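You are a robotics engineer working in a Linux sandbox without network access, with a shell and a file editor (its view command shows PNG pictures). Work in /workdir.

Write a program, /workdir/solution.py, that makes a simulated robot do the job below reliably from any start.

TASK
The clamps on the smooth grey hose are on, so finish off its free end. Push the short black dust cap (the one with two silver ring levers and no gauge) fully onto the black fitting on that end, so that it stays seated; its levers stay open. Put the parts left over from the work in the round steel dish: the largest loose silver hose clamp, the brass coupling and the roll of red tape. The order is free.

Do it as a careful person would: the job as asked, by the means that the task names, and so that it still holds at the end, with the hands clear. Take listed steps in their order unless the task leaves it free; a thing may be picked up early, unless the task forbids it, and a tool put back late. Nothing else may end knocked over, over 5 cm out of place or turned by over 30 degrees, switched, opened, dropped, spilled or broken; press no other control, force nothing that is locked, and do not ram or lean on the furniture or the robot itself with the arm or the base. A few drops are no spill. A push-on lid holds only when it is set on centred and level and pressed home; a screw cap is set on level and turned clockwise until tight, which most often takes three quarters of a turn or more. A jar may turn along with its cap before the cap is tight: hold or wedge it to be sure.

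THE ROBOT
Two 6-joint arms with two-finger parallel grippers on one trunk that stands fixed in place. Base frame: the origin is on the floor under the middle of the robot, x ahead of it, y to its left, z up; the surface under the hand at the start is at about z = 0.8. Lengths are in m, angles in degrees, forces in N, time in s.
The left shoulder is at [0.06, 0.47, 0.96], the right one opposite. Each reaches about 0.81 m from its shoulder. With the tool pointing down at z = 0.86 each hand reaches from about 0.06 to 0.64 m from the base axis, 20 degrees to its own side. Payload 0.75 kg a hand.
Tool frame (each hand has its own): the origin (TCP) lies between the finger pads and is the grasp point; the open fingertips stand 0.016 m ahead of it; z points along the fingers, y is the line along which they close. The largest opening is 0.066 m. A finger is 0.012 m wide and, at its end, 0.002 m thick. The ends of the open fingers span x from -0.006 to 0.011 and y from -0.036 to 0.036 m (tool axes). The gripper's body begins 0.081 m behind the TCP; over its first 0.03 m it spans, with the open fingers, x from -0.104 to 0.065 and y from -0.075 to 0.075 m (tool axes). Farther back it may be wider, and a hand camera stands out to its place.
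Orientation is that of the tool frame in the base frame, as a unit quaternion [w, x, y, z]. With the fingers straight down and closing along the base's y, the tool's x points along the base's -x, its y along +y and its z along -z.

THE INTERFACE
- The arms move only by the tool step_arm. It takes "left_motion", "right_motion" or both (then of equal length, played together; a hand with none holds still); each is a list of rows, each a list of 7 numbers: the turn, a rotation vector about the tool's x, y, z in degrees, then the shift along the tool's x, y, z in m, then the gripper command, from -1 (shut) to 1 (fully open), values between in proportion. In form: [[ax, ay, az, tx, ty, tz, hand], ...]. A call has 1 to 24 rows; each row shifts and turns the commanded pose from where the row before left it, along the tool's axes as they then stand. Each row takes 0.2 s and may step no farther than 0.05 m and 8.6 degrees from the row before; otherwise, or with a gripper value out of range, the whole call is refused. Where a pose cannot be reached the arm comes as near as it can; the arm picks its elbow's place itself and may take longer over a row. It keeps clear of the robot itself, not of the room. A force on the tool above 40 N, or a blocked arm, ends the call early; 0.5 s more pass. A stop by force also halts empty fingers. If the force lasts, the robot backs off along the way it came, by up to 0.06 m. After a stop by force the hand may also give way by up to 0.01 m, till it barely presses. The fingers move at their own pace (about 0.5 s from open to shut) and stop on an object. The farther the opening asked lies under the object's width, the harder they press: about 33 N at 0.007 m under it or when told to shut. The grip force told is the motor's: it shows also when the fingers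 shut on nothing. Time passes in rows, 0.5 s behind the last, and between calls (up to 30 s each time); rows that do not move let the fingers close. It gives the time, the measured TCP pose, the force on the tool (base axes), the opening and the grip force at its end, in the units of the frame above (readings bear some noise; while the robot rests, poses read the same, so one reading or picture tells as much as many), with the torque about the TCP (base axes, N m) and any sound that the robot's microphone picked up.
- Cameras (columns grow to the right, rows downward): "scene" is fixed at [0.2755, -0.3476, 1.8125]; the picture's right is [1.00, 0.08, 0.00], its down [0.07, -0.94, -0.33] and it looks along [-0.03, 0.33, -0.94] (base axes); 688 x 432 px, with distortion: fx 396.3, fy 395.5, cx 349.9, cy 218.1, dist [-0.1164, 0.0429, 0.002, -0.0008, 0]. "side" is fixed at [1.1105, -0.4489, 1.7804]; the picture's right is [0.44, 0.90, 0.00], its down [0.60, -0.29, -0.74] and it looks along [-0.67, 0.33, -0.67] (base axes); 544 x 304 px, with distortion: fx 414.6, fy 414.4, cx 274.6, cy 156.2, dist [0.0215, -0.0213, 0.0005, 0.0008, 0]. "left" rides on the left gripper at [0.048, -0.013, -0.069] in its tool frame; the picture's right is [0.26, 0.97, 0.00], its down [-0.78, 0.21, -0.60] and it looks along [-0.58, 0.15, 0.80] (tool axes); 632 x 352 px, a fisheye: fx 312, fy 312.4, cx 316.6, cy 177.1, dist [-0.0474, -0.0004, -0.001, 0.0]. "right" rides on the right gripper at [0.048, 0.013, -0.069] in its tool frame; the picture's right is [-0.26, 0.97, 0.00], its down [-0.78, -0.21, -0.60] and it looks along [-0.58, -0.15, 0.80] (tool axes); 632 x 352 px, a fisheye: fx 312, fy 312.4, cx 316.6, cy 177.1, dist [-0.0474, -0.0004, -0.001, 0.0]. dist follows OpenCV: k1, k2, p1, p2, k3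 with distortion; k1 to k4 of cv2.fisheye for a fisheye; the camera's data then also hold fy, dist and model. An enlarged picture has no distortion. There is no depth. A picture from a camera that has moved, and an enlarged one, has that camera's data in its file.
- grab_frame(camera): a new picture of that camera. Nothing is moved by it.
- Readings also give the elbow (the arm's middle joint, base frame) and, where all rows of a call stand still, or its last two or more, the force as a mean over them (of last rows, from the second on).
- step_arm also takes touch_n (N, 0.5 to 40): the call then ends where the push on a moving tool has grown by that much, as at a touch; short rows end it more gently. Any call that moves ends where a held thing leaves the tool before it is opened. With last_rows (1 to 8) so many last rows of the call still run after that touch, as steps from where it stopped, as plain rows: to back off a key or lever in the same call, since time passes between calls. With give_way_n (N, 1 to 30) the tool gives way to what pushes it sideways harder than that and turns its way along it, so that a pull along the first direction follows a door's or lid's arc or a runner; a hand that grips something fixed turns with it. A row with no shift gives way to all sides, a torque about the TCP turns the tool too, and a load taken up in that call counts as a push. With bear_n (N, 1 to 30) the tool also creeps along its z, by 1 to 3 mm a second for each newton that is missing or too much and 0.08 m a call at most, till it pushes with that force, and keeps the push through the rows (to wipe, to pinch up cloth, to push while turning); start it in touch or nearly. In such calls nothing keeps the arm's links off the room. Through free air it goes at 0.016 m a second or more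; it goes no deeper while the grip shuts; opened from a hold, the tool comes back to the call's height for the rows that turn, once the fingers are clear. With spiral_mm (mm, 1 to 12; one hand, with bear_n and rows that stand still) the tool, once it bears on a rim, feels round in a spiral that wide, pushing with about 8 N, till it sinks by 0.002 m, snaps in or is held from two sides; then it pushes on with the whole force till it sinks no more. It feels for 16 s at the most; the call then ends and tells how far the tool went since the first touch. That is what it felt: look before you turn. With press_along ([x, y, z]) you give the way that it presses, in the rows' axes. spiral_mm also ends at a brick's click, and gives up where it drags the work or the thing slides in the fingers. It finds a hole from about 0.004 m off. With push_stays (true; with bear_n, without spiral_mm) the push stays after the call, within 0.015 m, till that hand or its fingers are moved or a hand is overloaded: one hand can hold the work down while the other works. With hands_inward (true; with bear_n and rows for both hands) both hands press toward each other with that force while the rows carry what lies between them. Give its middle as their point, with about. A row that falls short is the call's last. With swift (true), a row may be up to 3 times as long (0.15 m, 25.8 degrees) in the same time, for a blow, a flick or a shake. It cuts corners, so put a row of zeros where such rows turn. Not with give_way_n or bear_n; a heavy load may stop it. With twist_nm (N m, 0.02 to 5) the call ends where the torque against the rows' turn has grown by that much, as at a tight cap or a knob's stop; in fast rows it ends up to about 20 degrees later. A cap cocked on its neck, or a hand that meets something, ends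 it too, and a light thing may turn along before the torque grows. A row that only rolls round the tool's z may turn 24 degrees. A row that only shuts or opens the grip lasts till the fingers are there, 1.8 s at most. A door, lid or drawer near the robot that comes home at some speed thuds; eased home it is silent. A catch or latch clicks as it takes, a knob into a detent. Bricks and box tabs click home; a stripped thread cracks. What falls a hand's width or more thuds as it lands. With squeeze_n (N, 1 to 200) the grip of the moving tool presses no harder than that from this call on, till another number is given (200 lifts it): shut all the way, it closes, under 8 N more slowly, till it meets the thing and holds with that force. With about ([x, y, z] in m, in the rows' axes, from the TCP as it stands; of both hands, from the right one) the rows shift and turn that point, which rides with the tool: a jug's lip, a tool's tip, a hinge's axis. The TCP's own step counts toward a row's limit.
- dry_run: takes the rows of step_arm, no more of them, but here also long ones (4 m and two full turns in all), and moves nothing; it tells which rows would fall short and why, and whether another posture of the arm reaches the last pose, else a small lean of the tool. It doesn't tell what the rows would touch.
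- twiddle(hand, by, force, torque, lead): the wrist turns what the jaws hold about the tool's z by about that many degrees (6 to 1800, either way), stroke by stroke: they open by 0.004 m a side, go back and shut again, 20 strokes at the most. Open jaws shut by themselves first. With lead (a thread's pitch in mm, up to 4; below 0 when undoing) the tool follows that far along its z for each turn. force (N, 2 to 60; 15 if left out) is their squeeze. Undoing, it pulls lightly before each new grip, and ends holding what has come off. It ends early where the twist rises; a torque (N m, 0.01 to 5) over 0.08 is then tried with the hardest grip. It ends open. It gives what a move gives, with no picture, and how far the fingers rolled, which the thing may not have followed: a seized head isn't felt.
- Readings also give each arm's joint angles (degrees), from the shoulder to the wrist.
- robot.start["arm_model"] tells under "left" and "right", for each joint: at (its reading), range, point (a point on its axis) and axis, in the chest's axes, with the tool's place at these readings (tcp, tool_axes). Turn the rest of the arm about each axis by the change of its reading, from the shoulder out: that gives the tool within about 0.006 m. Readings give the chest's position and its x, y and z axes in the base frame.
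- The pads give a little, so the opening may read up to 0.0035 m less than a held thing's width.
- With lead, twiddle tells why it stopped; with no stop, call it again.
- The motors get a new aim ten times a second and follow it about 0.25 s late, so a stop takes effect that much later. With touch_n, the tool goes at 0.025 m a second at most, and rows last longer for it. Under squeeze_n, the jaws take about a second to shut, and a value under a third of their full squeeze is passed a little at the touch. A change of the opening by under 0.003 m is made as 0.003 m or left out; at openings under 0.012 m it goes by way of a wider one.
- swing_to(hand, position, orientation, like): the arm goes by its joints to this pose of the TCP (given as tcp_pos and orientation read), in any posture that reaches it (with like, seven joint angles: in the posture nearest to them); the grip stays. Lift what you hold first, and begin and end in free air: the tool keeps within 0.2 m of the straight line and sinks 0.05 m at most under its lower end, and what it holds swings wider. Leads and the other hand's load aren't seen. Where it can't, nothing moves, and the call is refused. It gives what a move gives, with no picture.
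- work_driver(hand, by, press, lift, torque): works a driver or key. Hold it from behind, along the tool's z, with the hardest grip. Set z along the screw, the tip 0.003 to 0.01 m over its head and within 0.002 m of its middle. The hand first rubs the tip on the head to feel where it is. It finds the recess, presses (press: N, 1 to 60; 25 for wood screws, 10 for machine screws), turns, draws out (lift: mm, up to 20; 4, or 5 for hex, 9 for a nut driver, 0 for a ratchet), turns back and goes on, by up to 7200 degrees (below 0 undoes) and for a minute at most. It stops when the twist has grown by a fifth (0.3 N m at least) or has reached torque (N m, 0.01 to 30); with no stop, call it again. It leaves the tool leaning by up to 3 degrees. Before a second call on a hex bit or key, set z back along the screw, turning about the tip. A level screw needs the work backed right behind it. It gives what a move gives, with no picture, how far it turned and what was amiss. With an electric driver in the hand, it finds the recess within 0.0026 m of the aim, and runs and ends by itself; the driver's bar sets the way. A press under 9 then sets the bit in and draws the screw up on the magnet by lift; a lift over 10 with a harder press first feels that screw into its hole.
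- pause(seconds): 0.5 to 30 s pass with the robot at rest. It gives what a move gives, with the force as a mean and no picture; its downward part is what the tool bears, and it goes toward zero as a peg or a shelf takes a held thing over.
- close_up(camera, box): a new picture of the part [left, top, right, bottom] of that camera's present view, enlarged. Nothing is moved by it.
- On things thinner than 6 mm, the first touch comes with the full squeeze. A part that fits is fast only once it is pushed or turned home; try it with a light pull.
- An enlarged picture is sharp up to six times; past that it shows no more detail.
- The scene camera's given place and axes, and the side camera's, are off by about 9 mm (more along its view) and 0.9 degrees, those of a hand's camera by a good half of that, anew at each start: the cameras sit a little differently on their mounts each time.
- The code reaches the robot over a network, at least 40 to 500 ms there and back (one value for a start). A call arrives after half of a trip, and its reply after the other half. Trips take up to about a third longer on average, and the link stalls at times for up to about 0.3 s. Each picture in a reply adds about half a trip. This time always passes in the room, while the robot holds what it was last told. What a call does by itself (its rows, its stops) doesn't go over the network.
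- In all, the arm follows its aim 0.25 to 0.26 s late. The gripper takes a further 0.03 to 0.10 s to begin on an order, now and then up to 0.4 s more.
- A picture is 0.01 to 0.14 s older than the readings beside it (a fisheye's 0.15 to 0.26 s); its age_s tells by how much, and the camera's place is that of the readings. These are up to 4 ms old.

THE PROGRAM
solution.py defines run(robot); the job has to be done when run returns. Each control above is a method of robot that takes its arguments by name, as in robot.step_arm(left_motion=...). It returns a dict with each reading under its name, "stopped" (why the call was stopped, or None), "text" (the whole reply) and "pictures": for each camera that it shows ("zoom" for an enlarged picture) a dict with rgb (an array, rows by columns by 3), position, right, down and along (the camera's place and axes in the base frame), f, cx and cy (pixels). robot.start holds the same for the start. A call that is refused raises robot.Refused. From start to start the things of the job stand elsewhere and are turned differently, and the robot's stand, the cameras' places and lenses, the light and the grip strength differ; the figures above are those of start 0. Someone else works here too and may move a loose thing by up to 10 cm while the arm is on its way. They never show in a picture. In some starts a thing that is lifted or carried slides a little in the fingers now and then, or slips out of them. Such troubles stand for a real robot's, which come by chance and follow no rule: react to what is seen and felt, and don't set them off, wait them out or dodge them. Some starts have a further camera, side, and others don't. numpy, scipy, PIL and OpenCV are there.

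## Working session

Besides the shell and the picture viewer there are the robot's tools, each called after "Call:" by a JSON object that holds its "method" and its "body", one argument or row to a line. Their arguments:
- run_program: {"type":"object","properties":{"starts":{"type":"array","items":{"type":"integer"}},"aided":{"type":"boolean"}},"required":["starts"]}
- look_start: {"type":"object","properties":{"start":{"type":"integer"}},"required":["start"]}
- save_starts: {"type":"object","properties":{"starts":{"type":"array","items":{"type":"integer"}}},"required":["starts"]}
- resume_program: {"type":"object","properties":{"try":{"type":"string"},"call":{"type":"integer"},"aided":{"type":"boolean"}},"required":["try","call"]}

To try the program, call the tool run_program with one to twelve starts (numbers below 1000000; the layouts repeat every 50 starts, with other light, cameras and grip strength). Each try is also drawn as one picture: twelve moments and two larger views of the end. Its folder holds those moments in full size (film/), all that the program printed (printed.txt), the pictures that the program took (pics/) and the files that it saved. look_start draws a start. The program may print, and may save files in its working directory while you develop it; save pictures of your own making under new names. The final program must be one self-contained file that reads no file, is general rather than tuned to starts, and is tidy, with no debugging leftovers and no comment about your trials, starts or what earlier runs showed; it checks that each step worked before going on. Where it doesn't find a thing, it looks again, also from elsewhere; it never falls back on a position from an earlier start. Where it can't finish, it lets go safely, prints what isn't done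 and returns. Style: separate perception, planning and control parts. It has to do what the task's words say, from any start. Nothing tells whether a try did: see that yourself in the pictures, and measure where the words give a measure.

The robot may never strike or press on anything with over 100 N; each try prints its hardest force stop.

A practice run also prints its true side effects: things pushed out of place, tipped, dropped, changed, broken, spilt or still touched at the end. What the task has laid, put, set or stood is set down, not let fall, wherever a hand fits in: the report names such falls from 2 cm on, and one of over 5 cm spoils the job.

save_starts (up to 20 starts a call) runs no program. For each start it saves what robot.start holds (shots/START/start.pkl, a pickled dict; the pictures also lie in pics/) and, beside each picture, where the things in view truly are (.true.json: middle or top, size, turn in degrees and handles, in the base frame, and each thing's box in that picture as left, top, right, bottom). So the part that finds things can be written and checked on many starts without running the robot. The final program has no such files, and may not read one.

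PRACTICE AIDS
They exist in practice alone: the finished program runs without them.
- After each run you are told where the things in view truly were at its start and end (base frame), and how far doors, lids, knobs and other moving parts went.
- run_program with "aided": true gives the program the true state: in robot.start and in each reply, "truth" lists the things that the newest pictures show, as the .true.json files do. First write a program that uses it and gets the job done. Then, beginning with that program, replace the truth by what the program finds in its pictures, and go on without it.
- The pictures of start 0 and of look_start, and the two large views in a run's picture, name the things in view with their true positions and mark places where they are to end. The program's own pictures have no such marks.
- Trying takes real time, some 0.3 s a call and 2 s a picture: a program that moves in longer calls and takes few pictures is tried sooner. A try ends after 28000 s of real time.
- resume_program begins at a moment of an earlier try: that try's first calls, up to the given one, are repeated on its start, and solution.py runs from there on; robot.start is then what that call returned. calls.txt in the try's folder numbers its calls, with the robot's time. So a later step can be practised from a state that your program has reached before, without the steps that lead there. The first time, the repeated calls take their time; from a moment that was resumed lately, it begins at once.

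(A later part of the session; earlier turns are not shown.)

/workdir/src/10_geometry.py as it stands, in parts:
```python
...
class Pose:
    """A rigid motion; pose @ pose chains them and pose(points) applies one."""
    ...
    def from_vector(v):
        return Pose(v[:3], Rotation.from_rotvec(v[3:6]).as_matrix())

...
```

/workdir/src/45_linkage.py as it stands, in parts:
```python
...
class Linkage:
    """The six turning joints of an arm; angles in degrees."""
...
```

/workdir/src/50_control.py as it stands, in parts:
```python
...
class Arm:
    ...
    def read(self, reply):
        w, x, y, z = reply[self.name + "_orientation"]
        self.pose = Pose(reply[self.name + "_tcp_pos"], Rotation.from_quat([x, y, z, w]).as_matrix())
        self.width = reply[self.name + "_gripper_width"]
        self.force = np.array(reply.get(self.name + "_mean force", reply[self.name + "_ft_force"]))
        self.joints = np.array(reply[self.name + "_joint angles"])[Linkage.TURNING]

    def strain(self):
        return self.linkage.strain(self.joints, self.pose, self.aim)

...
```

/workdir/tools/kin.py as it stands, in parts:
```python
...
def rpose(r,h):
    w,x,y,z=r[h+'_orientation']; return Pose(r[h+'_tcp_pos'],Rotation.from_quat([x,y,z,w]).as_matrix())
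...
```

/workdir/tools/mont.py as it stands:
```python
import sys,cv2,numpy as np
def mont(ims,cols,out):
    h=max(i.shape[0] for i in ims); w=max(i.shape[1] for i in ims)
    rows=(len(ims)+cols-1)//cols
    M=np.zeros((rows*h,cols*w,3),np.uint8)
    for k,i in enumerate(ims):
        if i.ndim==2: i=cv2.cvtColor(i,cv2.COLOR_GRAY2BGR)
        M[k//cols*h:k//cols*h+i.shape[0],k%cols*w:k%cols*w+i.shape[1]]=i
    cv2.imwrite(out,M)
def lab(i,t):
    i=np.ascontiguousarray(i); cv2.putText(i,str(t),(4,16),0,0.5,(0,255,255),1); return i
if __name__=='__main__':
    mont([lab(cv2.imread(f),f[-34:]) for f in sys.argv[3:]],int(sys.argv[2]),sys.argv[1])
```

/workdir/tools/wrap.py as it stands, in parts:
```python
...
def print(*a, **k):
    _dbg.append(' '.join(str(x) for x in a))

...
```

```bash
cd /workdir && cat > /tmp/j.py <<'E'
exec(open('/workdir/tools/dev.py').read())
def tr(run,h,a,b):
    L=pickle.load(open(run+'/log.pkl','rb')); K=Linkage(L[0][2]['arm_model'][h],Pose([0,0,0.96])); aim=rpose(L[0][2],h); q0=None
    for i,(n,k,r) in enumerate(L):
        if 'clock' not in r: continue
        for row in k.get(h+'_motion',[]): aim=aim@Pose.from_vector(np.r_[row[3:6],np.radians(row[:3])])
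        P=rpose(r,h)
        if r['stopped'] or 'out of reach' in r['text']: aim=P
        if h+'_motion' not in k or not a<=i<=b: continue
        q=np.array(r[h+'_joint angles'])[K.TURNING]; s=K.strain(q,P,aim)
        if q0 is not None:
            dq=K.strain(q0,P0,P); print(i,'moved',' '.join('%5.2f'%x for x in dq),'| read',' '.join('%4.1f'%x for x in q-q0),'| strain',' '.join('%5.2f'%x for x in s),'| J4,5 %.0f %.0f'%(q[3],q[4]))
        q0,P0=q,P
tr(sys.argv[1],sys.argv[2],int(sys.argv[3]),int(sys.argv[4]))
E
python3 /tmp/j.py runs/016_start7 left 58 91; echo; python3 /tmp/j.py runs/013_start7 left 66 96; echo;  python3 /tmp/j.py runs/012_start7 left 59 90; python3 -c "
import pickle;L=pickle.load(open('/workdir/runs/016_start7/log.pkl','rb'));r=[x for n,k,x in L if 'clock' in x][-1];print(r['left_orientation'],r['left_tcp_pos'],r['left_joint angles'])"
```

```text
66 moved  0.31  6.99 -10.10 -12.17  3.29 11.60 | read  0.4  6.9 -10.0 -11.4  3.3 10.8 | strain  0.17  0.49 -0.26  1.75 -0.26 -1.13 | J4,5 -51 -8
68 moved -1.05  3.85 -3.81 -1.48 -3.97  1.27 | read -1.0  3.9 -3.8 -1.0 -3.9  0.9 | strain -0.15  0.65 -0.76 -0.13 -0.50  0.44 | J4,5 -52 -12
70 moved -0.15  1.55 -2.54  0.39  0.21 -0.00 | read -0.2  1.5 -2.5 -0.2  0.2  0.6 | strain -0.01  0.59 -0.65  0.59  0.02 -0.48 | J4,5 -52 -12
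72 moved -0.00  1.43 -2.41 -2.80  1.13  3.05 | read  0.0  1.5 -2.5 -3.2  1.2  3.3 | strain  0.23  0.44 -0.41  1.44  0.11 -1.38 | J4,5 -55 -10
75 moved  0.31  0.87 -1.85 -5.90  1.15  6.05 | read  0.3  0.9 -1.8 -4.9  1.0  5.1 | strain  0.18  0.47 -0.45  1.27 -0.23 -1.24 | J4,5 -60 -9
77 moved  0.14  0.78 -1.55 -6.72  0.20  6.48 | read  0.2  0.8 -1.7 -7.4  0.3  7.1 | strain  0.11  0.58 -0.70  1.86 -0.00 -1.51 | J4,5 -67 -9
79 moved  0.10  1.00 -1.80 -4.09  0.16  4.20 | read  0.0  1.0 -1.8 -5.4  0.0  5.5 | strain -0.13  0.42 -0.46  1.23 -0.07 -0.99 | J4,5 -73 -9
81 moved -0.07  0.86 -1.58 -4.33 -0.07  4.35 | read -0.1  0.8 -1.6 -4.2  0.1  4.2 | strain -0.18  0.46 -0.45  1.26  0.15 -1.04 | J4,5 -77 -9
83 moved -0.01  0.98 -1.58 -1.06 -0.01  1.06 | read  0.0  1.0 -1.5 -1.1  0.0  1.1 | strain -0.35  0.85 -0.68  1.53 -0.05 -1.32 | J4,5 -78 -9
86 moved -0.03  2.76 -4.97 -10.34  0.05 10.42 | read  0.0  2.7 -4.9 -8.5  0.0  8.6 | strain -0.45  0.97 -0.35  2.52 -0.30 -2.26 | J4,5 -87 -9

67 moved  0.32  6.96 -9.65 -5.55  2.28  5.99 | read  0.4  6.9 -9.6 -5.4  2.4  5.8 | strain  0.35  0.82 -1.00 -0.15  0.31  0.06 | J4,5 -48 -15
68 moved  0.41  0.17 -0.52 -0.54  0.45  0.28 | read  0.3  0.1 -0.4 -0.4  0.3  0.2 | strain  0.21  0.67 -0.62  0.51  0.04 -0.30 | J4,5 -48 -14
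70 moved -0.55  3.46 -3.29  3.90 -1.65 -4.16 | read -0.5  3.5 -3.4  3.4 -1.4 -3.6 | strain  0.01  0.48 -0.43  1.34 -0.29 -0.99 | J4,5 -44 -16
72 moved  0.02  1.10 -1.72  2.25  0.78 -1.96 | read  0.0  1.1 -1.7  2.5  0.7 -2.3 | strain  0.07  0.54 -0.62  0.54 -0.24 -0.27 | J4,5 -42 -15
74 moved  0.03  1.20 -2.10 -1.71  0.46  1.87 | read  0.1  1.2 -2.1 -1.4  0.4  1.6 | strain  0.41  0.55 -0.50  2.44  0.28 -2.08 | J4,5 -43 -15
77 moved  0.28  1.19 -2.01 -1.25  0.74  1.29 | read  0.3  1.2 -2.0 -1.5  0.8  1.7 | strain  0.35  0.41 -0.23  2.54  0.19 -2.06 | J4,5 -45 -14
79 moved  0.29  0.72 -0.78  2.36  0.44 -1.75 | read  0.2  0.8 -0.8  2.7  0.3 -2.2 | strain  0.13  0.40 -0.54 -0.67  0.07  0.60 | J4,5 -42 -14
81 moved  0.06  0.53 -1.15 -1.22  0.53  1.25 | read  0.1  0.5 -1.1 -1.6  0.5  1.5 | strain  0.13  0.40 -0.44 -0.78 -0.05  0.75 | J4,5 -44 -13
83 moved  0.02  0.91 -1.34 -1.22  0.19  1.19 | read  0.0  0.9 -1.4 -1.3  0.4  1.4 | strain  0.21  0.35 -0.39 -0.58  0.14  0.66 | J4,5 -45 -13
85 moved  0.20  1.04 -1.65 -1.16  0.67  1.21 | read  0.2  1.0 -1.6 -1.1  0.4  1.2 | strain  0.14  0.39 -0.50 -1.26  0.01  1.39 | J4,5 -46 -12
88 moved  0.06  1.07 -1.87 -2.59  0.57  2.67 | read  0.1  1.1 -1.9 -2.4  0.7  2.5 | strain  0.18  0.49 -0.60 -1.22  0.03  1.37 | J4,5 -49 -12
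90 moved  0.00  1.18 -2.01 -3.37  0.41  3.51 | read  0.0  1.1 -1.9 -3.2  0.5  3.2 | strain  0.27  0.54 -0.67 -0.93  0.22  1.04 | J4,5 -52 -11
93 moved  0.17  1.23 -2.26 -3.78  0.87  3.84 | read  0.1  1.3 -2.3 -3.6  0.7  3.8 | strain  0.20  0.65 -0.70 -0.98 -0.03  1.14 | J4,5 -55 -10
95 moved  0.02  1.20 -2.21 -4.75  0.55  4.83 | read  0.1  1.2 -2.2 -4.8  0.6  4.8 | strain  0.27  0.59 -0.41  0.28 -0.10 -0.11 | J4,5 -60 -10

60 moved  0.13  8.88 -14.43 -30.15  3.86 30.60 | read  0.2  8.8 -14.4 -29.7  3.8 30.0 | strain  0.18  0.63 -0.69  2.92  0.23 -2.86 | J4,5 -75 -8
61 moved  0.25  0.02 -0.02 11.24 -0.12 -11.43 | read  0.2  0.1 -0.1 10.0  0.0 -10.1 | strain  0.18  0.53 -0.16 -2.13  0.14  2.46 | J4,5 -65 -8
62 moved  0.16 -0.01  0.70 -1.65 -0.03  2.09 | read  0.2  0.0  0.7 -1.9  0.0  2.3 | strain  0.13  0.41 -0.14 -3.09 -0.01  3.29 | J4,5 -67 -8
65 moved -0.87  3.63 -3.44  6.78 -2.37 -7.00 | read -0.9  3.6 -3.5  6.7 -2.4 -6.9 | strain -0.18  0.82 -1.05  0.08 -0.39  0.05 | J4,5 -60 -11
66 moved -0.37  0.72 -1.29  1.66 -0.54 -1.73 | read -0.3  0.7 -1.2  1.7 -0.5 -1.8 | strain -0.11  0.54 -0.69  0.72 -0.31 -0.55 | J4,5 -59 -11
67 moved  0.04  0.04 -0.12 -0.23  0.21  0.18 | read -0.1  0.1 -0.1 -0.3  0.0  0.2 | strain -0.11  0.30 -0.30  1.47 -0.46 -1.23 | J4,5 -59 -11
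69 moved -0.01  0.59 -1.29 -2.84 -0.09  3.16 | read  0.0  0.5 -1.2 -2.5  0.0  2.7 | strain  0.06  0.52 -0.47  2.57  0.24 -2.51 | J4,5 -61 -11
70 moved -0.01  0.16 -0.19  0.52  0.57 -1.04 | read  0.0  0.2 -0.2  1.4  0.6 -1.7 | strain  0.18  0.52 -0.40  2.85  0.15 -2.39 | J4,5 -60 -11
71 moved  0.05  0.14 -0.13  1.39  0.06 -1.29 | read  0.1  0.1 -0.3  0.2  0.1 -0.2 | strain  0.24  0.42 -0.26  1.78  0.19 -1.20 | J4,5 -60 -11
73 moved  0.20  0.03 -0.05 -0.27  0.15  0.81 | read  0.2  0.1  0.0 -0.2  0.1  0.7 | strain  0.19  0.35 -0.05  1.94  0.01 -1.87 | J4,5 -60 -10
75 moved -0.01 -0.00 -0.06  0.92  0.19 -0.91 | read  0.0  0.0  0.0  1.5  0.2 -1.5 | strain  0.09  0.24  0.29 -0.05 -0.42  0.03 | J4,5 -58 -10
76 moved  0.04 -0.01  0.11  0.38 -0.21 -0.39 | read  0.0  0.0  0.0 -0.5 -0.3  0.6 | strain -0.02  0.18  0.41 -1.71 -0.52  1.63 | J4,5 -59 -11
77 moved -0.05  0.01  0.01 -3.68 -0.10  3.65 | read  0.0  0.0  0.0 -2.7  0.0  2.6 | strain -0.07  0.11  0.55  0.39 -0.58 -0.50 | J4,5 -62 -11
80 moved -0.14 -0.00 -0.01 -7.65  0.01  7.52 | read -0.2  0.0  0.0 -7.9  0.0  7.8 | strain -0.10  0.08 -0.28 -0.20 -0.12  0.15 | J4,5 -70 -11
81 moved  0.02  0.01 -0.63 -1.11  0.20  0.88 | read  0.0  0.0 -0.6 -1.5  0.2  1.3 | strain -0.15  0.05 -0.50 -0.21  0.12  0.46 | J4,5 -71 -10
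85 moved -0.26  0.04  0.14 13.45 -1.55 -13.59 | read -0.2  0.0  0.2 13.7 -1.6 -13.8 | strain -0.15  0.31  0.48  1.56 -0.65 -1.21 | J4,5 -57 -12
86 moved -0.07  0.12  0.64  0.28 -0.81  0.09 | read -0.1  0.2  0.6  0.2 -0.8  0.1 | strain -0.10  0.42  0.67  2.23 -0.48 -2.07 | J4,5 -57 -13
[0.553, 0.804, 0.173, 0.131] [0.4653, -0.1629, 0.8847] [55.0, 58.7, 0.0, 52.7, -86.6, -8.9, -8.1]
```

```bash
cd /workdir; ls; ls src exp tools runs; cat src/10_geometry.py src/20_fit.py
```

```text
__pycache__
exp
pics
runs
shots
solution.py
src
start0
tools
v
exp:
cap.pkl
e1.py
e10.py
e2.py
e3.py
e4.py
e5.py
e6.py
e7.py
e8.py
e9.py
fin.pkl
fin2.pkl
fit.pkl
models0.py
p.pkl
r1.py

runs:
003_start0
004_start3
005_start3
006_start7
007_start7
008_start3
009_start20
009_start23
010_start7
011_start7
012_start7
013_start7
014_start7
015_start7
016_start7

src:
10_geometry.py
20_fit.py
30_models.py
45_linkage.py
50_control.py
55_sight.py

tools:
build.sh
bundle.py
dev.py
fits.py
kin.py
mont.py
trace.py
tstat.py
wrap.py
import cv2
import numpy as np
from scipy import ndimage
from scipy.optimize import least_squares
from scipy.spatial.transform import Rotation

# ---------------------------------------------------------------------------
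# Geometry
# ---------------------------------------------------------------------------

MM = 0.001
UP = np.array([0.0, 0.0, 1.0])


def mm(*lengths):
    return np.array(lengths, float) * MM


def unit(v):
    v = np.asarray(v, float)
    return v / np.maximum(np.linalg.norm(v, axis=-1, keepdims=True), 1e-12)


def heading(degrees):
    """The level unit vector with this bearing."""
    a = np.radians(degrees)
    return np.array([np.cos(a), np.sin(a), 0.0])


def bearing(v):
    return float(np.degrees(np.arctan2(v[1], v[0])))


def wrap(degrees, period=360.0):
    return (degrees + period / 2) % period - period / 2


def angle_between(a, b):
    return float(np.degrees(np.arccos(np.clip(unit(a) @ unit(b), -1, 1))))


def turn(axis, degrees):
    return Rotation.from_rotvec(unit(axis) * np.radians(degrees)).as_matrix()


def turn_onto(a, b):
    """The least rotation that takes direction a to direction b."""
    return turn(np.cross(a, b), angle_between(a, b))


class Pose:
    """A rigid motion; pose @ pose chains them and pose(points) applies one."""

    def __init__(self, p=(0, 0, 0), R=None):
        self.p = np.array(p, float)
        self.R = np.eye(3) if R is None else np.array(R, float)

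    def __matmul__(self, other):
        return Pose(self.p + self.R @ other.p, self.R @ other.R)

    def __call__(self, points):
        return np.asarray(points, float) @ self.R.T + self.p

    @staticmethod
    def from_vector(v):
        return Pose(v[:3], Rotation.from_rotvec(v[3:6]).as_matrix())

    def vector(self):
        return np.r_[self.p, Rotation.from_matrix(self.R).as_rotvec()]

    def inv(self):
        return Pose(-self.R.T @ self.p, self.R.T)

    def shifted(self, by):
        return Pose(self.p + by, self.R)

    def turned(self, R, about=None):
        about = self.p if about is None else about
        return Pose(about + R @ (self.p - about), R @ self.R)

    def gap_to(self, other):
        """Distance and angle in degrees to another pose."""
        angle = Rotation.from_matrix(self.R.T @ other.R).magnitude()
        return float(np.linalg.norm(other.p - self.p)), float(np.degrees(angle))

    def toward(self, other, share):
        rotvec = Rotation.from_matrix(self.R.T @ other.R).as_rotvec()
        return Pose(self.p + share * (other.p - self.p),
                    self.R @ Rotation.from_rotvec(share * rotvec).as_matrix())


def frame(p, x, z=UP):
    """The pose at p with this x axis and its z axis as near to z as can be."""
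    x = unit(x)
    y = unit(np.cross(z, x))
    return Pose(p, np.column_stack([x, y, np.cross(x, y)]))


class View:
    """A picture with its lens and the camera's pose (x right, y down, z ahead)."""

    def __init__(self, picture):
        self.rgb = np.asarray(picture["rgb"])
        self.height, self.width = self.rgb.shape[:2]
        axes = np.column_stack([picture["right"], picture["down"], picture["along"]])
        self.pose = Pose(picture["position"], Rotation.from_matrix(axes).as_matrix())
        self.f = np.array([picture["f"], picture.get("fy", picture["f"])], float)
        self.c = np.array([picture["cx"], picture["cy"]], float)
        self.model = picture.get("model") if picture.get("dist") is not None else None
        self.dist = np.array(picture["dist"], float) if self.model else None

    def project(self, points):
        """Pixels of points; those behind the camera come out far off the picture."""
        q = (np.asarray(points, float) - self.pose.p) @ self.pose.R
        ahead = q[..., 2:] > 1e-3
        xy = q[..., :2] / np.where(ahead, q[..., 2:], 1.0)
        r2 = np.sum(xy * xy, -1, keepdims=True)
        if self.model == "fisheye":
            r = np.sqrt(r2) + 1e-9
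            t = np.arctan(r)
            xy = xy * t * np.polyval(np.r_[self.dist[3::-1], 1.0], t * t) / r
        elif self.model:
            k1, k2, p1, p2, k3 = self.dist
            x, y = xy[..., :1], xy[..., 1:]
            xy = xy * (1 + r2 * (k1 + r2 * (k2 + r2 * k3))) + np.concatenate(
                [2 * p1 * x * y + p2 * (r2 + 2 * x * x), p1 * (r2 + 2 * y * y) + 2 * p2 * x * y], -1)
            ahead = ahead & (r2 < 2.0)
        return np.where(ahead, xy * self.f + self.c, -1e4)

    def rays(self, pixels):
        pixels = np.asarray(pixels, float)
        xy = ((pixels - self.c) / self.f).reshape(-1, 1, 2)
        if self.model == "fisheye":
            xy = cv2.fisheye.undistortPoints(xy, np.eye(3), self.dist[:4])
        elif self.model:
            xy = cv2.undistortPoints(xy, np.eye(3), self.dist)
        xy = xy.reshape(pixels.shape)
        return unit(np.concatenate([xy, np.ones_like(xy[..., :1])], -1)) @ self.pose.R.T

    def on_level(self, pixels, z):
        rays = self.rays(pixels)
        return self.pose.p + rays * (z - self.pose.p[2]) / rays[..., 2:]

    def shows(self, pixels, margin=2):
        u, v = pixels[..., 0], pixels[..., 1]
        return (u >= margin) & (v >= margin) & (u < self.width - 1 - margin) & (v < self.height - 1 - margin)


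def sample(image, pixels):
    """Bilinear samples of an image at an array of pixels with two leading axes."""
    pixels = np.asarray(pixels, np.float32)
    return cv2.remap(image, pixels[..., 0], pixels[..., 1], cv2.INTER_LINEAR)


# ---------------------------------------------------------------------------
# Perception: fitting solid models to the edges in a picture
# ---------------------------------------------------------------------------

EDGE_STEP = 0.7 * MM


def spaced(a, b):
    count = max(1, int(round(np.linalg.norm(b - a) / EDGE_STEP)))
    return a + (b - a) * ((np.arange(count) + 0.5) / count)[:, None]


class Lathe:
    """A turned solid about x. Its profile runs anticlockwise through (x, radius[, crease weight]), in mm."""

    CELL = 0.1 * MM
    MARCH = np.r_[0.5, 1, np.arange(2, 20, 1.5), np.arange(20, 70, 3)] * MM

    def __init__(self, profile, pose=Pose(), weight=1.0):
        self.pose, self.weight = pose, weight
        self.corners = np.array([p[:2] for p in profile], float) * MM
        self.creases = [p[2] if len(p) > 2 else 0.0 for p in profile]
        run = np.roll(self.corners, -1, 0) - self.corners
        self.normals = unit(np.column_stack([run[:, 1], -run[:, 0]]))
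        self.low = np.array([self.corners[:, 0].min() - 2 * self.CELL, 0.0])
        cells = np.round((self.corners - self.low) / self.CELL).astype(np.int32)
        self.section = np.zeros(cells.max(0)[::-1] + 3, np.uint8)
        cv2.fillPoly(self.section, [cells], 1)
        self.section = cv2.erode(self.section, np.ones((3, 3), np.uint8)) > 0

    def curves(self, eye):
        """Yields (name, points, tangents, weight) of outlines and creases as seen from the eye."""
        off_axis, toward = np.hypot(eye[1], eye[2]), np.arctan2(eye[2], eye[1])
        for i, (x, r) in enumerate(self.corners):
            before, after = self.normals[i - 1], self.normals[i]
            if r > 0:
                phi = np.linspace(0, 2 * np.pi, max(12, int(2 * np.pi * r / EDGE_STEP)), endpoint=False)
                look = np.array([np.full_like(phi, eye[0] - x), off_axis * np.cos(phi - toward) - r])
                front_a, front_b = before @ look > 0, after @ look > 0
                convex = before[0] * after[1] - before[1] * after[0] > 0
                weight = np.where(front_a & front_b, self.creases[i], (front_a != front_b) * convex)
                keep, c, s = weight > 0, np.cos(phi), np.sin(phi)
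                yield ((i, 0), np.column_stack([np.full_like(phi, x), r * c, r * s])[keep],
                       np.column_stack([0 * c, -s, c])[keep], weight[keep])
            if after[1] > 0.05:
                cosine = (r - after[0] * (eye[0] - x) / after[1]) / max(off_axis, 1e-9)
                x2, r2 = self.corners[(i + 1) % len(self.corners)]
                for side in (1, -1) if abs(cosine) < 1 else ():
                    phi = toward + side * np.arccos(cosine)
                    a, b = (np.array([u, v * np.cos(phi), v * np.sin(phi)]) for u, v in ((x, r), (x2, r2)))
                    points = spaced(a, b)
                    yield (i, side), points, np.tile(unit(b - a), (len(points), 1)), np.ones(len(points))

    def hides(self, points, eye):
        steps = points[:, None] + unit(eye - points)[:, None] * self.MARCH[:, None]
        column = np.round((steps[..., 0] - self.low[0]) / self.CELL).astype(int)
        row = np.round(np.hypot(steps[..., 1], steps[..., 2]) / self.CELL).astype(int)
        rows, columns = self.section.shape
        return self.section[np.minimum(row, rows - 1), np.clip(column, 0, columns - 1)].any(1)


class Prism:
    """A convex solid between two like polygons (mm); without ends, the edges of the first give no outline."""

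    def __init__(self, first, second, pose=Pose(), weight=1.0, crease=0.0, ends=True):
        self.pose, self.weight, self.crease = pose, weight, crease
        n = len(first)
        self.corners = np.array([*first, *second], float) * MM
        faces = [[i, (i + 1) % n, (i + 1) % n + n, i + n] for i in range(n)] + [range(n), range(n, 2 * n)]
        self.middles = np.array([self.corners[list(face)].mean(0) for face in faces])
        normals = np.array([np.linalg.svd(self.corners[list(face)] - middle)[2][2]
                            for face, middle in zip(faces, self.middles)])
        self.normals = normals * np.sign(np.sum(normals * (self.middles - self.corners.mean(0)), 1))[:, None]
        self.edges = [(i, i + n, (i - 1) % n, i) for i in range(n)]
        self.edges += [(i + n, (i + 1) % n + n, i, n + 1) for i in range(n)]
        self.edges += [(i, (i + 1) % n, i, n) for i in range(n) if ends]

    def curves(self, eye):
        front = np.sum(self.normals * (eye - self.middles), 1) > 0
        for i, (a, b, face_a, face_b) in enumerate(self.edges):
            weight = self.crease if front[face_a] and front[face_b] else float(front[face_a] != front[face_b])
            if weight:
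                points = spaced(self.corners[a], self.corners[b])
                tangents = np.tile(unit(self.corners[b] - self.corners[a]), (len(points), 1))
                yield (i, 0), points, tangents, np.full(len(points), weight)

    def hides(self, points, eye, margin=-0.15 * MM):
        limits = np.sum(self.normals * self.middles, 1) + margin
        height, rate = points @ self.normals.T - limits, (eye - points) @ self.normals.T
        crossing = -height / np.where(np.abs(rate) < 1e-12, 1e-12, rate)
        enter = np.where(rate < 0, crossing, 0.0).max(1)
        leave = np.where(rate >= 0, crossing, 1.0).min(1)
        return np.maximum(enter, 0.0) < leave


class Marks:
    """Straight edges (mm) that hide nothing."""

    def __init__(self, lines, pose=Pose(), weight=1.0):
        self.pose, self.weight = pose, weight
        self.lines = np.array(lines, float) * MM

    def curves(self, eye):
        for i, (a, b) in enumerate(self.lines):
            points = spaced(a, b)
            yield (i, 0), points, np.tile(unit(b - a), (len(points), 1)), np.ones(len(points))

    def hides(self, points, eye):
        return np.zeros(len(points), bool)


def block(low, high, pose=Pose(), **options):
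    corners = [(low[0], low[1]), (high[0], low[1]), (high[0], high[1]), (low[0], high[1])]
    return Prism([(*c, low[2]) for c in corners], [(*c, high[2]) for c in corners], pose, **options)


def disc(x0, x1, radius, pose=Pose(), crease=0.0, weight=1.0):
    return Lathe([(x1, 0), (x1, radius, crease), (x0, radius, crease), (x0, 0)], pose, weight)


def upright_at(x, y, z=0.0):
    """The pose that stands a lathe's axis along z, at a place given in mm."""
    return frame(mm(x, y, z), UP, (1, 0, 0))


class Outline:
    """The edge points of a model at a pose that a view should show, in the model's frame."""

    def __init__(self, parts, pose, view, others=()):
        eye = pose.inv()(view.pose.p)
        self.names, chunks = [], []
        for k, part in enumerate(parts):
            for name, points, tangents, weight in part.curves(part.pose.inv()(eye)) if part.weight else ():
                chunks.append(np.column_stack([part.pose(points), tangents @ part.pose.R.T, weight * part.weight,
                                               np.full(len(points), len(self.names))]))
                self.names.append((k, *name))
        table = np.concatenate(chunks)
        table = table[view.shows(view.project(pose(table[:, :3])), 4)]
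        for part, where in [(part, pose) for part in parts] + list(others):
            inward = (where @ part.pose).inv()
            table = table[~part.hides((inward @ pose)(table[:, :3]), inward(view.pose.p))]
        self.points, self.tangents = table[:, :3], table[:, 3:6]
        self.weights, self.curve = table[:, 6], table[:, 7].astype(int)

    def in_picture(self, pose, view):
        """The pixels of the points, and the unit normals of the edges there."""
        pixels = view.project(pose(self.points))
        along = unit(view.project(pose(self.points + 0.1 * MM * self.tangents)) - pixels)
        return pixels, np.column_stack([-along[:, 1], along[:, 0]])


class EdgeImage:
    """Gradients of a view at several scales, in units of the picture's usual contrast."""

    def __init__(self, view, plane=None):
        self.view = view
        self.plane = np.sqrt(view.rgb.astype(np.float32).mean(2) + 4) if plane is None else plane
        self.cache = {}

    def gradient(self, sigma):
        sigma = 2 ** (round(2 * np.log2(max(sigma, 1.0))) / 2)
        if sigma not in self.cache:
            smooth = cv2.GaussianBlur(self.plane, (0, 0), sigma)
            g = np.dstack([cv2.Sobel(smooth, cv2.CV_32F, 1, 0), cv2.Sobel(smooth, cv2.CV_32F, 0, 1)])
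            self.cache[sigma] = g / max(float(np.median(np.linalg.norm(g, axis=2))), 1e-6)
        return self.cache[sigma]

    def direction_field(self, sigma, blur):
        """Thinned edges as doubled-angle vectors, spread by the blur."""
        g = self.gradient(sigma)
        size = np.linalg.norm(g, axis=2) + 1e-6
        grid = np.dstack(np.meshgrid(np.arange(size.shape[1]), np.arange(size.shape[0])))
        step = g / size[..., None]
        crest = (size >= sample(size, grid + step)) & (size > sample(size, grid - step))
        strength = crest * size ** 2 / (size ** 2 + 6.0)
        c, s = step[..., 0], step[..., 1]
        field = np.dstack([strength * (c * c - s * s), strength * 2 * c * s]).astype(np.float32)
        return cv2.GaussianBlur(field, (0, 0), blur) * np.float32(2.5 * blur)

    def match(self, outline, pose, reach):
        """For each outline point: its pixel and normal, the pixels to the likeliest edge, and that edge's worth."""
        pixels, normals = outline.in_picture(pose, self.view)
        scale = self.scale(pose(outline.points.mean(0)))
        span = max(reach * scale, 2.0)
        offsets = np.linspace(-span, span, 2 * int(min(np.ceil(span * 1.5), 24)) + 1)
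        g = sample(self.gradient(max(0.1 * MM * scale, span / 14)),
                   pixels[:, None] + offsets[:, None] * normals[:, None])
        across = np.einsum("nkc,nc->nk", g, normals)
        aslant = np.abs(g[..., 0] * normals[:, 1:] - g[..., 1] * normals[:, :1])
        total, count = np.stack([across, aslant]), np.ones((len(pixels), 1))
        pooled = total.copy()
        for k in (1, 2):
            near = ((outline.curve[k:] == outline.curve[:-k])
                    & (np.linalg.norm(outline.points[k:] - outline.points[:-k], axis=1) < 3 * EDGE_STEP))[:, None]
            pooled[:, k:] += total[:, :-k] * near
            pooled[:, :-k] += total[:, k:] * near
            count[k:] += near
            count[:-k] += near
        across, aslant = np.abs(pooled[0]) / count, pooled[1] / count
        worth = np.maximum(across - aslant, 0) / (across + 1.5)
        worth[:, 1:-1] *= (across[:, 1:-1] >= across[:, :-2]) & (across[:, 1:-1] > across[:, 2:])
        best = 1 + np.argmax((worth * np.exp(-(offsets / span) ** 2))[:, 1:-1], 1)
        rows = np.arange(len(best))
        a, b, c = (across[rows, best + k] for k in (-1, 0, 1))
        fraction = np.clip(0.5 * (a - c) / np.minimum(a - 2 * b + c, -1e-6), -0.5, 0.5)
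        return pixels, normals, offsets[best] + fraction * (offsets[1] - offsets[0]), worth[rows, best]

    def scale(self, point):
        """Pixels per metre at a point."""
        return self.view.f[0] / np.linalg.norm(point - self.view.pose.p)


class Fitter:
    """Finds the pose of a model in a picture, near a guess with the given spreads (mm, degrees; model axes)."""

    def __init__(self, parts, image, guess, spreads, others=()):
        self.parts, self.image, self.guess, self.others = parts, image, guess, others
        self.spreads = np.r_[np.array(spreads[:3]) * MM, np.radians(spreads[3:])]

    def outline(self, pose):
        return Outline(self.parts, pose, self.image.view, self.others)

    def stray(self, pose):
        return (self.guess.inv() @ pose).vector() / self.spreads

    def refine(self, pose, reaches):
        """Pulls the pose onto edges within shrinking reaches (mm); gives it with the share of edges met."""
        view, score = self.image.view, 0.0
        for reach in reaches:
            outline = self.outline(pose)
            if len(outline.points) < 20:
                return pose, 0.0
            scale = self.image.scale(pose(outline.points.mean(0)))
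            for _ in range(3):
                pixels, normals, offsets, worth = self.image.match(outline, pose, reach * MM)
                nudged = [pose @ Pose.from_vector(1e-5 * axis) for axis in np.eye(6)]
                rates = np.column_stack([np.sum((view.project(p(outline.points)) - pixels) * normals, 1)
                                         for p in nudged]) / 1e-5
                noise, step = max(0.3 * reach * MM * scale, 0.6), np.zeros(6)
                for _ in range(4):
                    weights = worth * outline.weights / (1 + ((offsets - rates @ step) / noise) ** 2) ** 2
                    weighted = rates.T * weights / (4 * noise ** 2)
                    step = np.linalg.solve(weighted @ rates + np.diag(self.spreads ** -2.0),
                                           weighted @ offsets - self.stray(pose) / self.spreads)
                pose = pose @ Pose.from_vector(step)
            met = worth * np.exp(-((offsets - rates @ step) / max(0.25 * MM * scale, 1.0)) ** 2)
            score = float(met @ outline.weights / outline.weights.sum())
        return pose, score

    def rough(self, count, blur):
        """The likeliest poses of a sweep over the spreads, judged by blurred edges (mm)."""
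        view, rng = self.image.view, np.random.default_rng(0)
        outline = self.outline(self.guess)
        if len(outline.points) < 20:
            return []
        middle = self.guess(outline.points.mean(0))
        scale, sight = self.image.scale(middle), unit(middle - view.pose.p)
        field = self.image.direction_field(0.25 * blur * MM * scale, max(blur * MM * scale, 1.0))
        reach = 2.5 * self.spreads[:3].max() * scale
        steps = np.linspace(-reach, reach, 2 * int(min(reach / (blur * MM * scale), 20) + 1) + 1)
        shifts = np.stack(np.meshgrid(steps, steps), -1).reshape(-1, 2)
        across = view.rays(view.project(middle) + shifts) * np.linalg.norm(middle - view.pose.p)
        moves = view.pose.p + across - middle
        penalty = 0.004 * np.sum((moves @ self.guess.R / self.spreads[:3]) ** 2, 1)
        depth_spread = np.linalg.norm(sight @ self.guess.R * self.spreads[:3])
        few = slice(None, None, max(1, len(outline.points) // 220))
        found = []
        for trial in range(60):
            jitter = rng.normal(size=4) * (trial > 0)
            pose = (self.guess @ Pose.from_vector(np.r_[0, 0, 0, jitter[1:] * self.spreads[3:]])).shifted(
                sight * jitter[0] * depth_spread)
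            pixels, normals = (a[few] for a in outline.in_picture(pose, view))
            c, s = normals.T
            doubled = np.column_stack([c * c - s * s, 2 * c * s]) * outline.weights[few, None]
            scores = np.einsum("snc,nc->s", sample(field, shifts[:, None] + pixels), doubled)
            scores = scores / outline.weights[few].sum() - penalty
            best = int(np.argmax(scores))
            found.append((scores[best], pose.shifted(moves[best])))
        return [pose for _, pose in sorted(found, key=lambda f: -f[0])[:count]]

    def solve(self, count=6, blur=1.0):
        """The best pose and its score."""
        starts = [self.guess] + self.rough(count, blur)
        results = [self.refine(pose, (2.5 * blur, 1.3 * blur, 0.7)) for pose in starts]
        pose, _ = max(results, key=lambda r: r[1] - 0.002 * np.sum(self.stray(r[0]) ** 2))
        return self.refine(pose, (0.7, 0.45))
```

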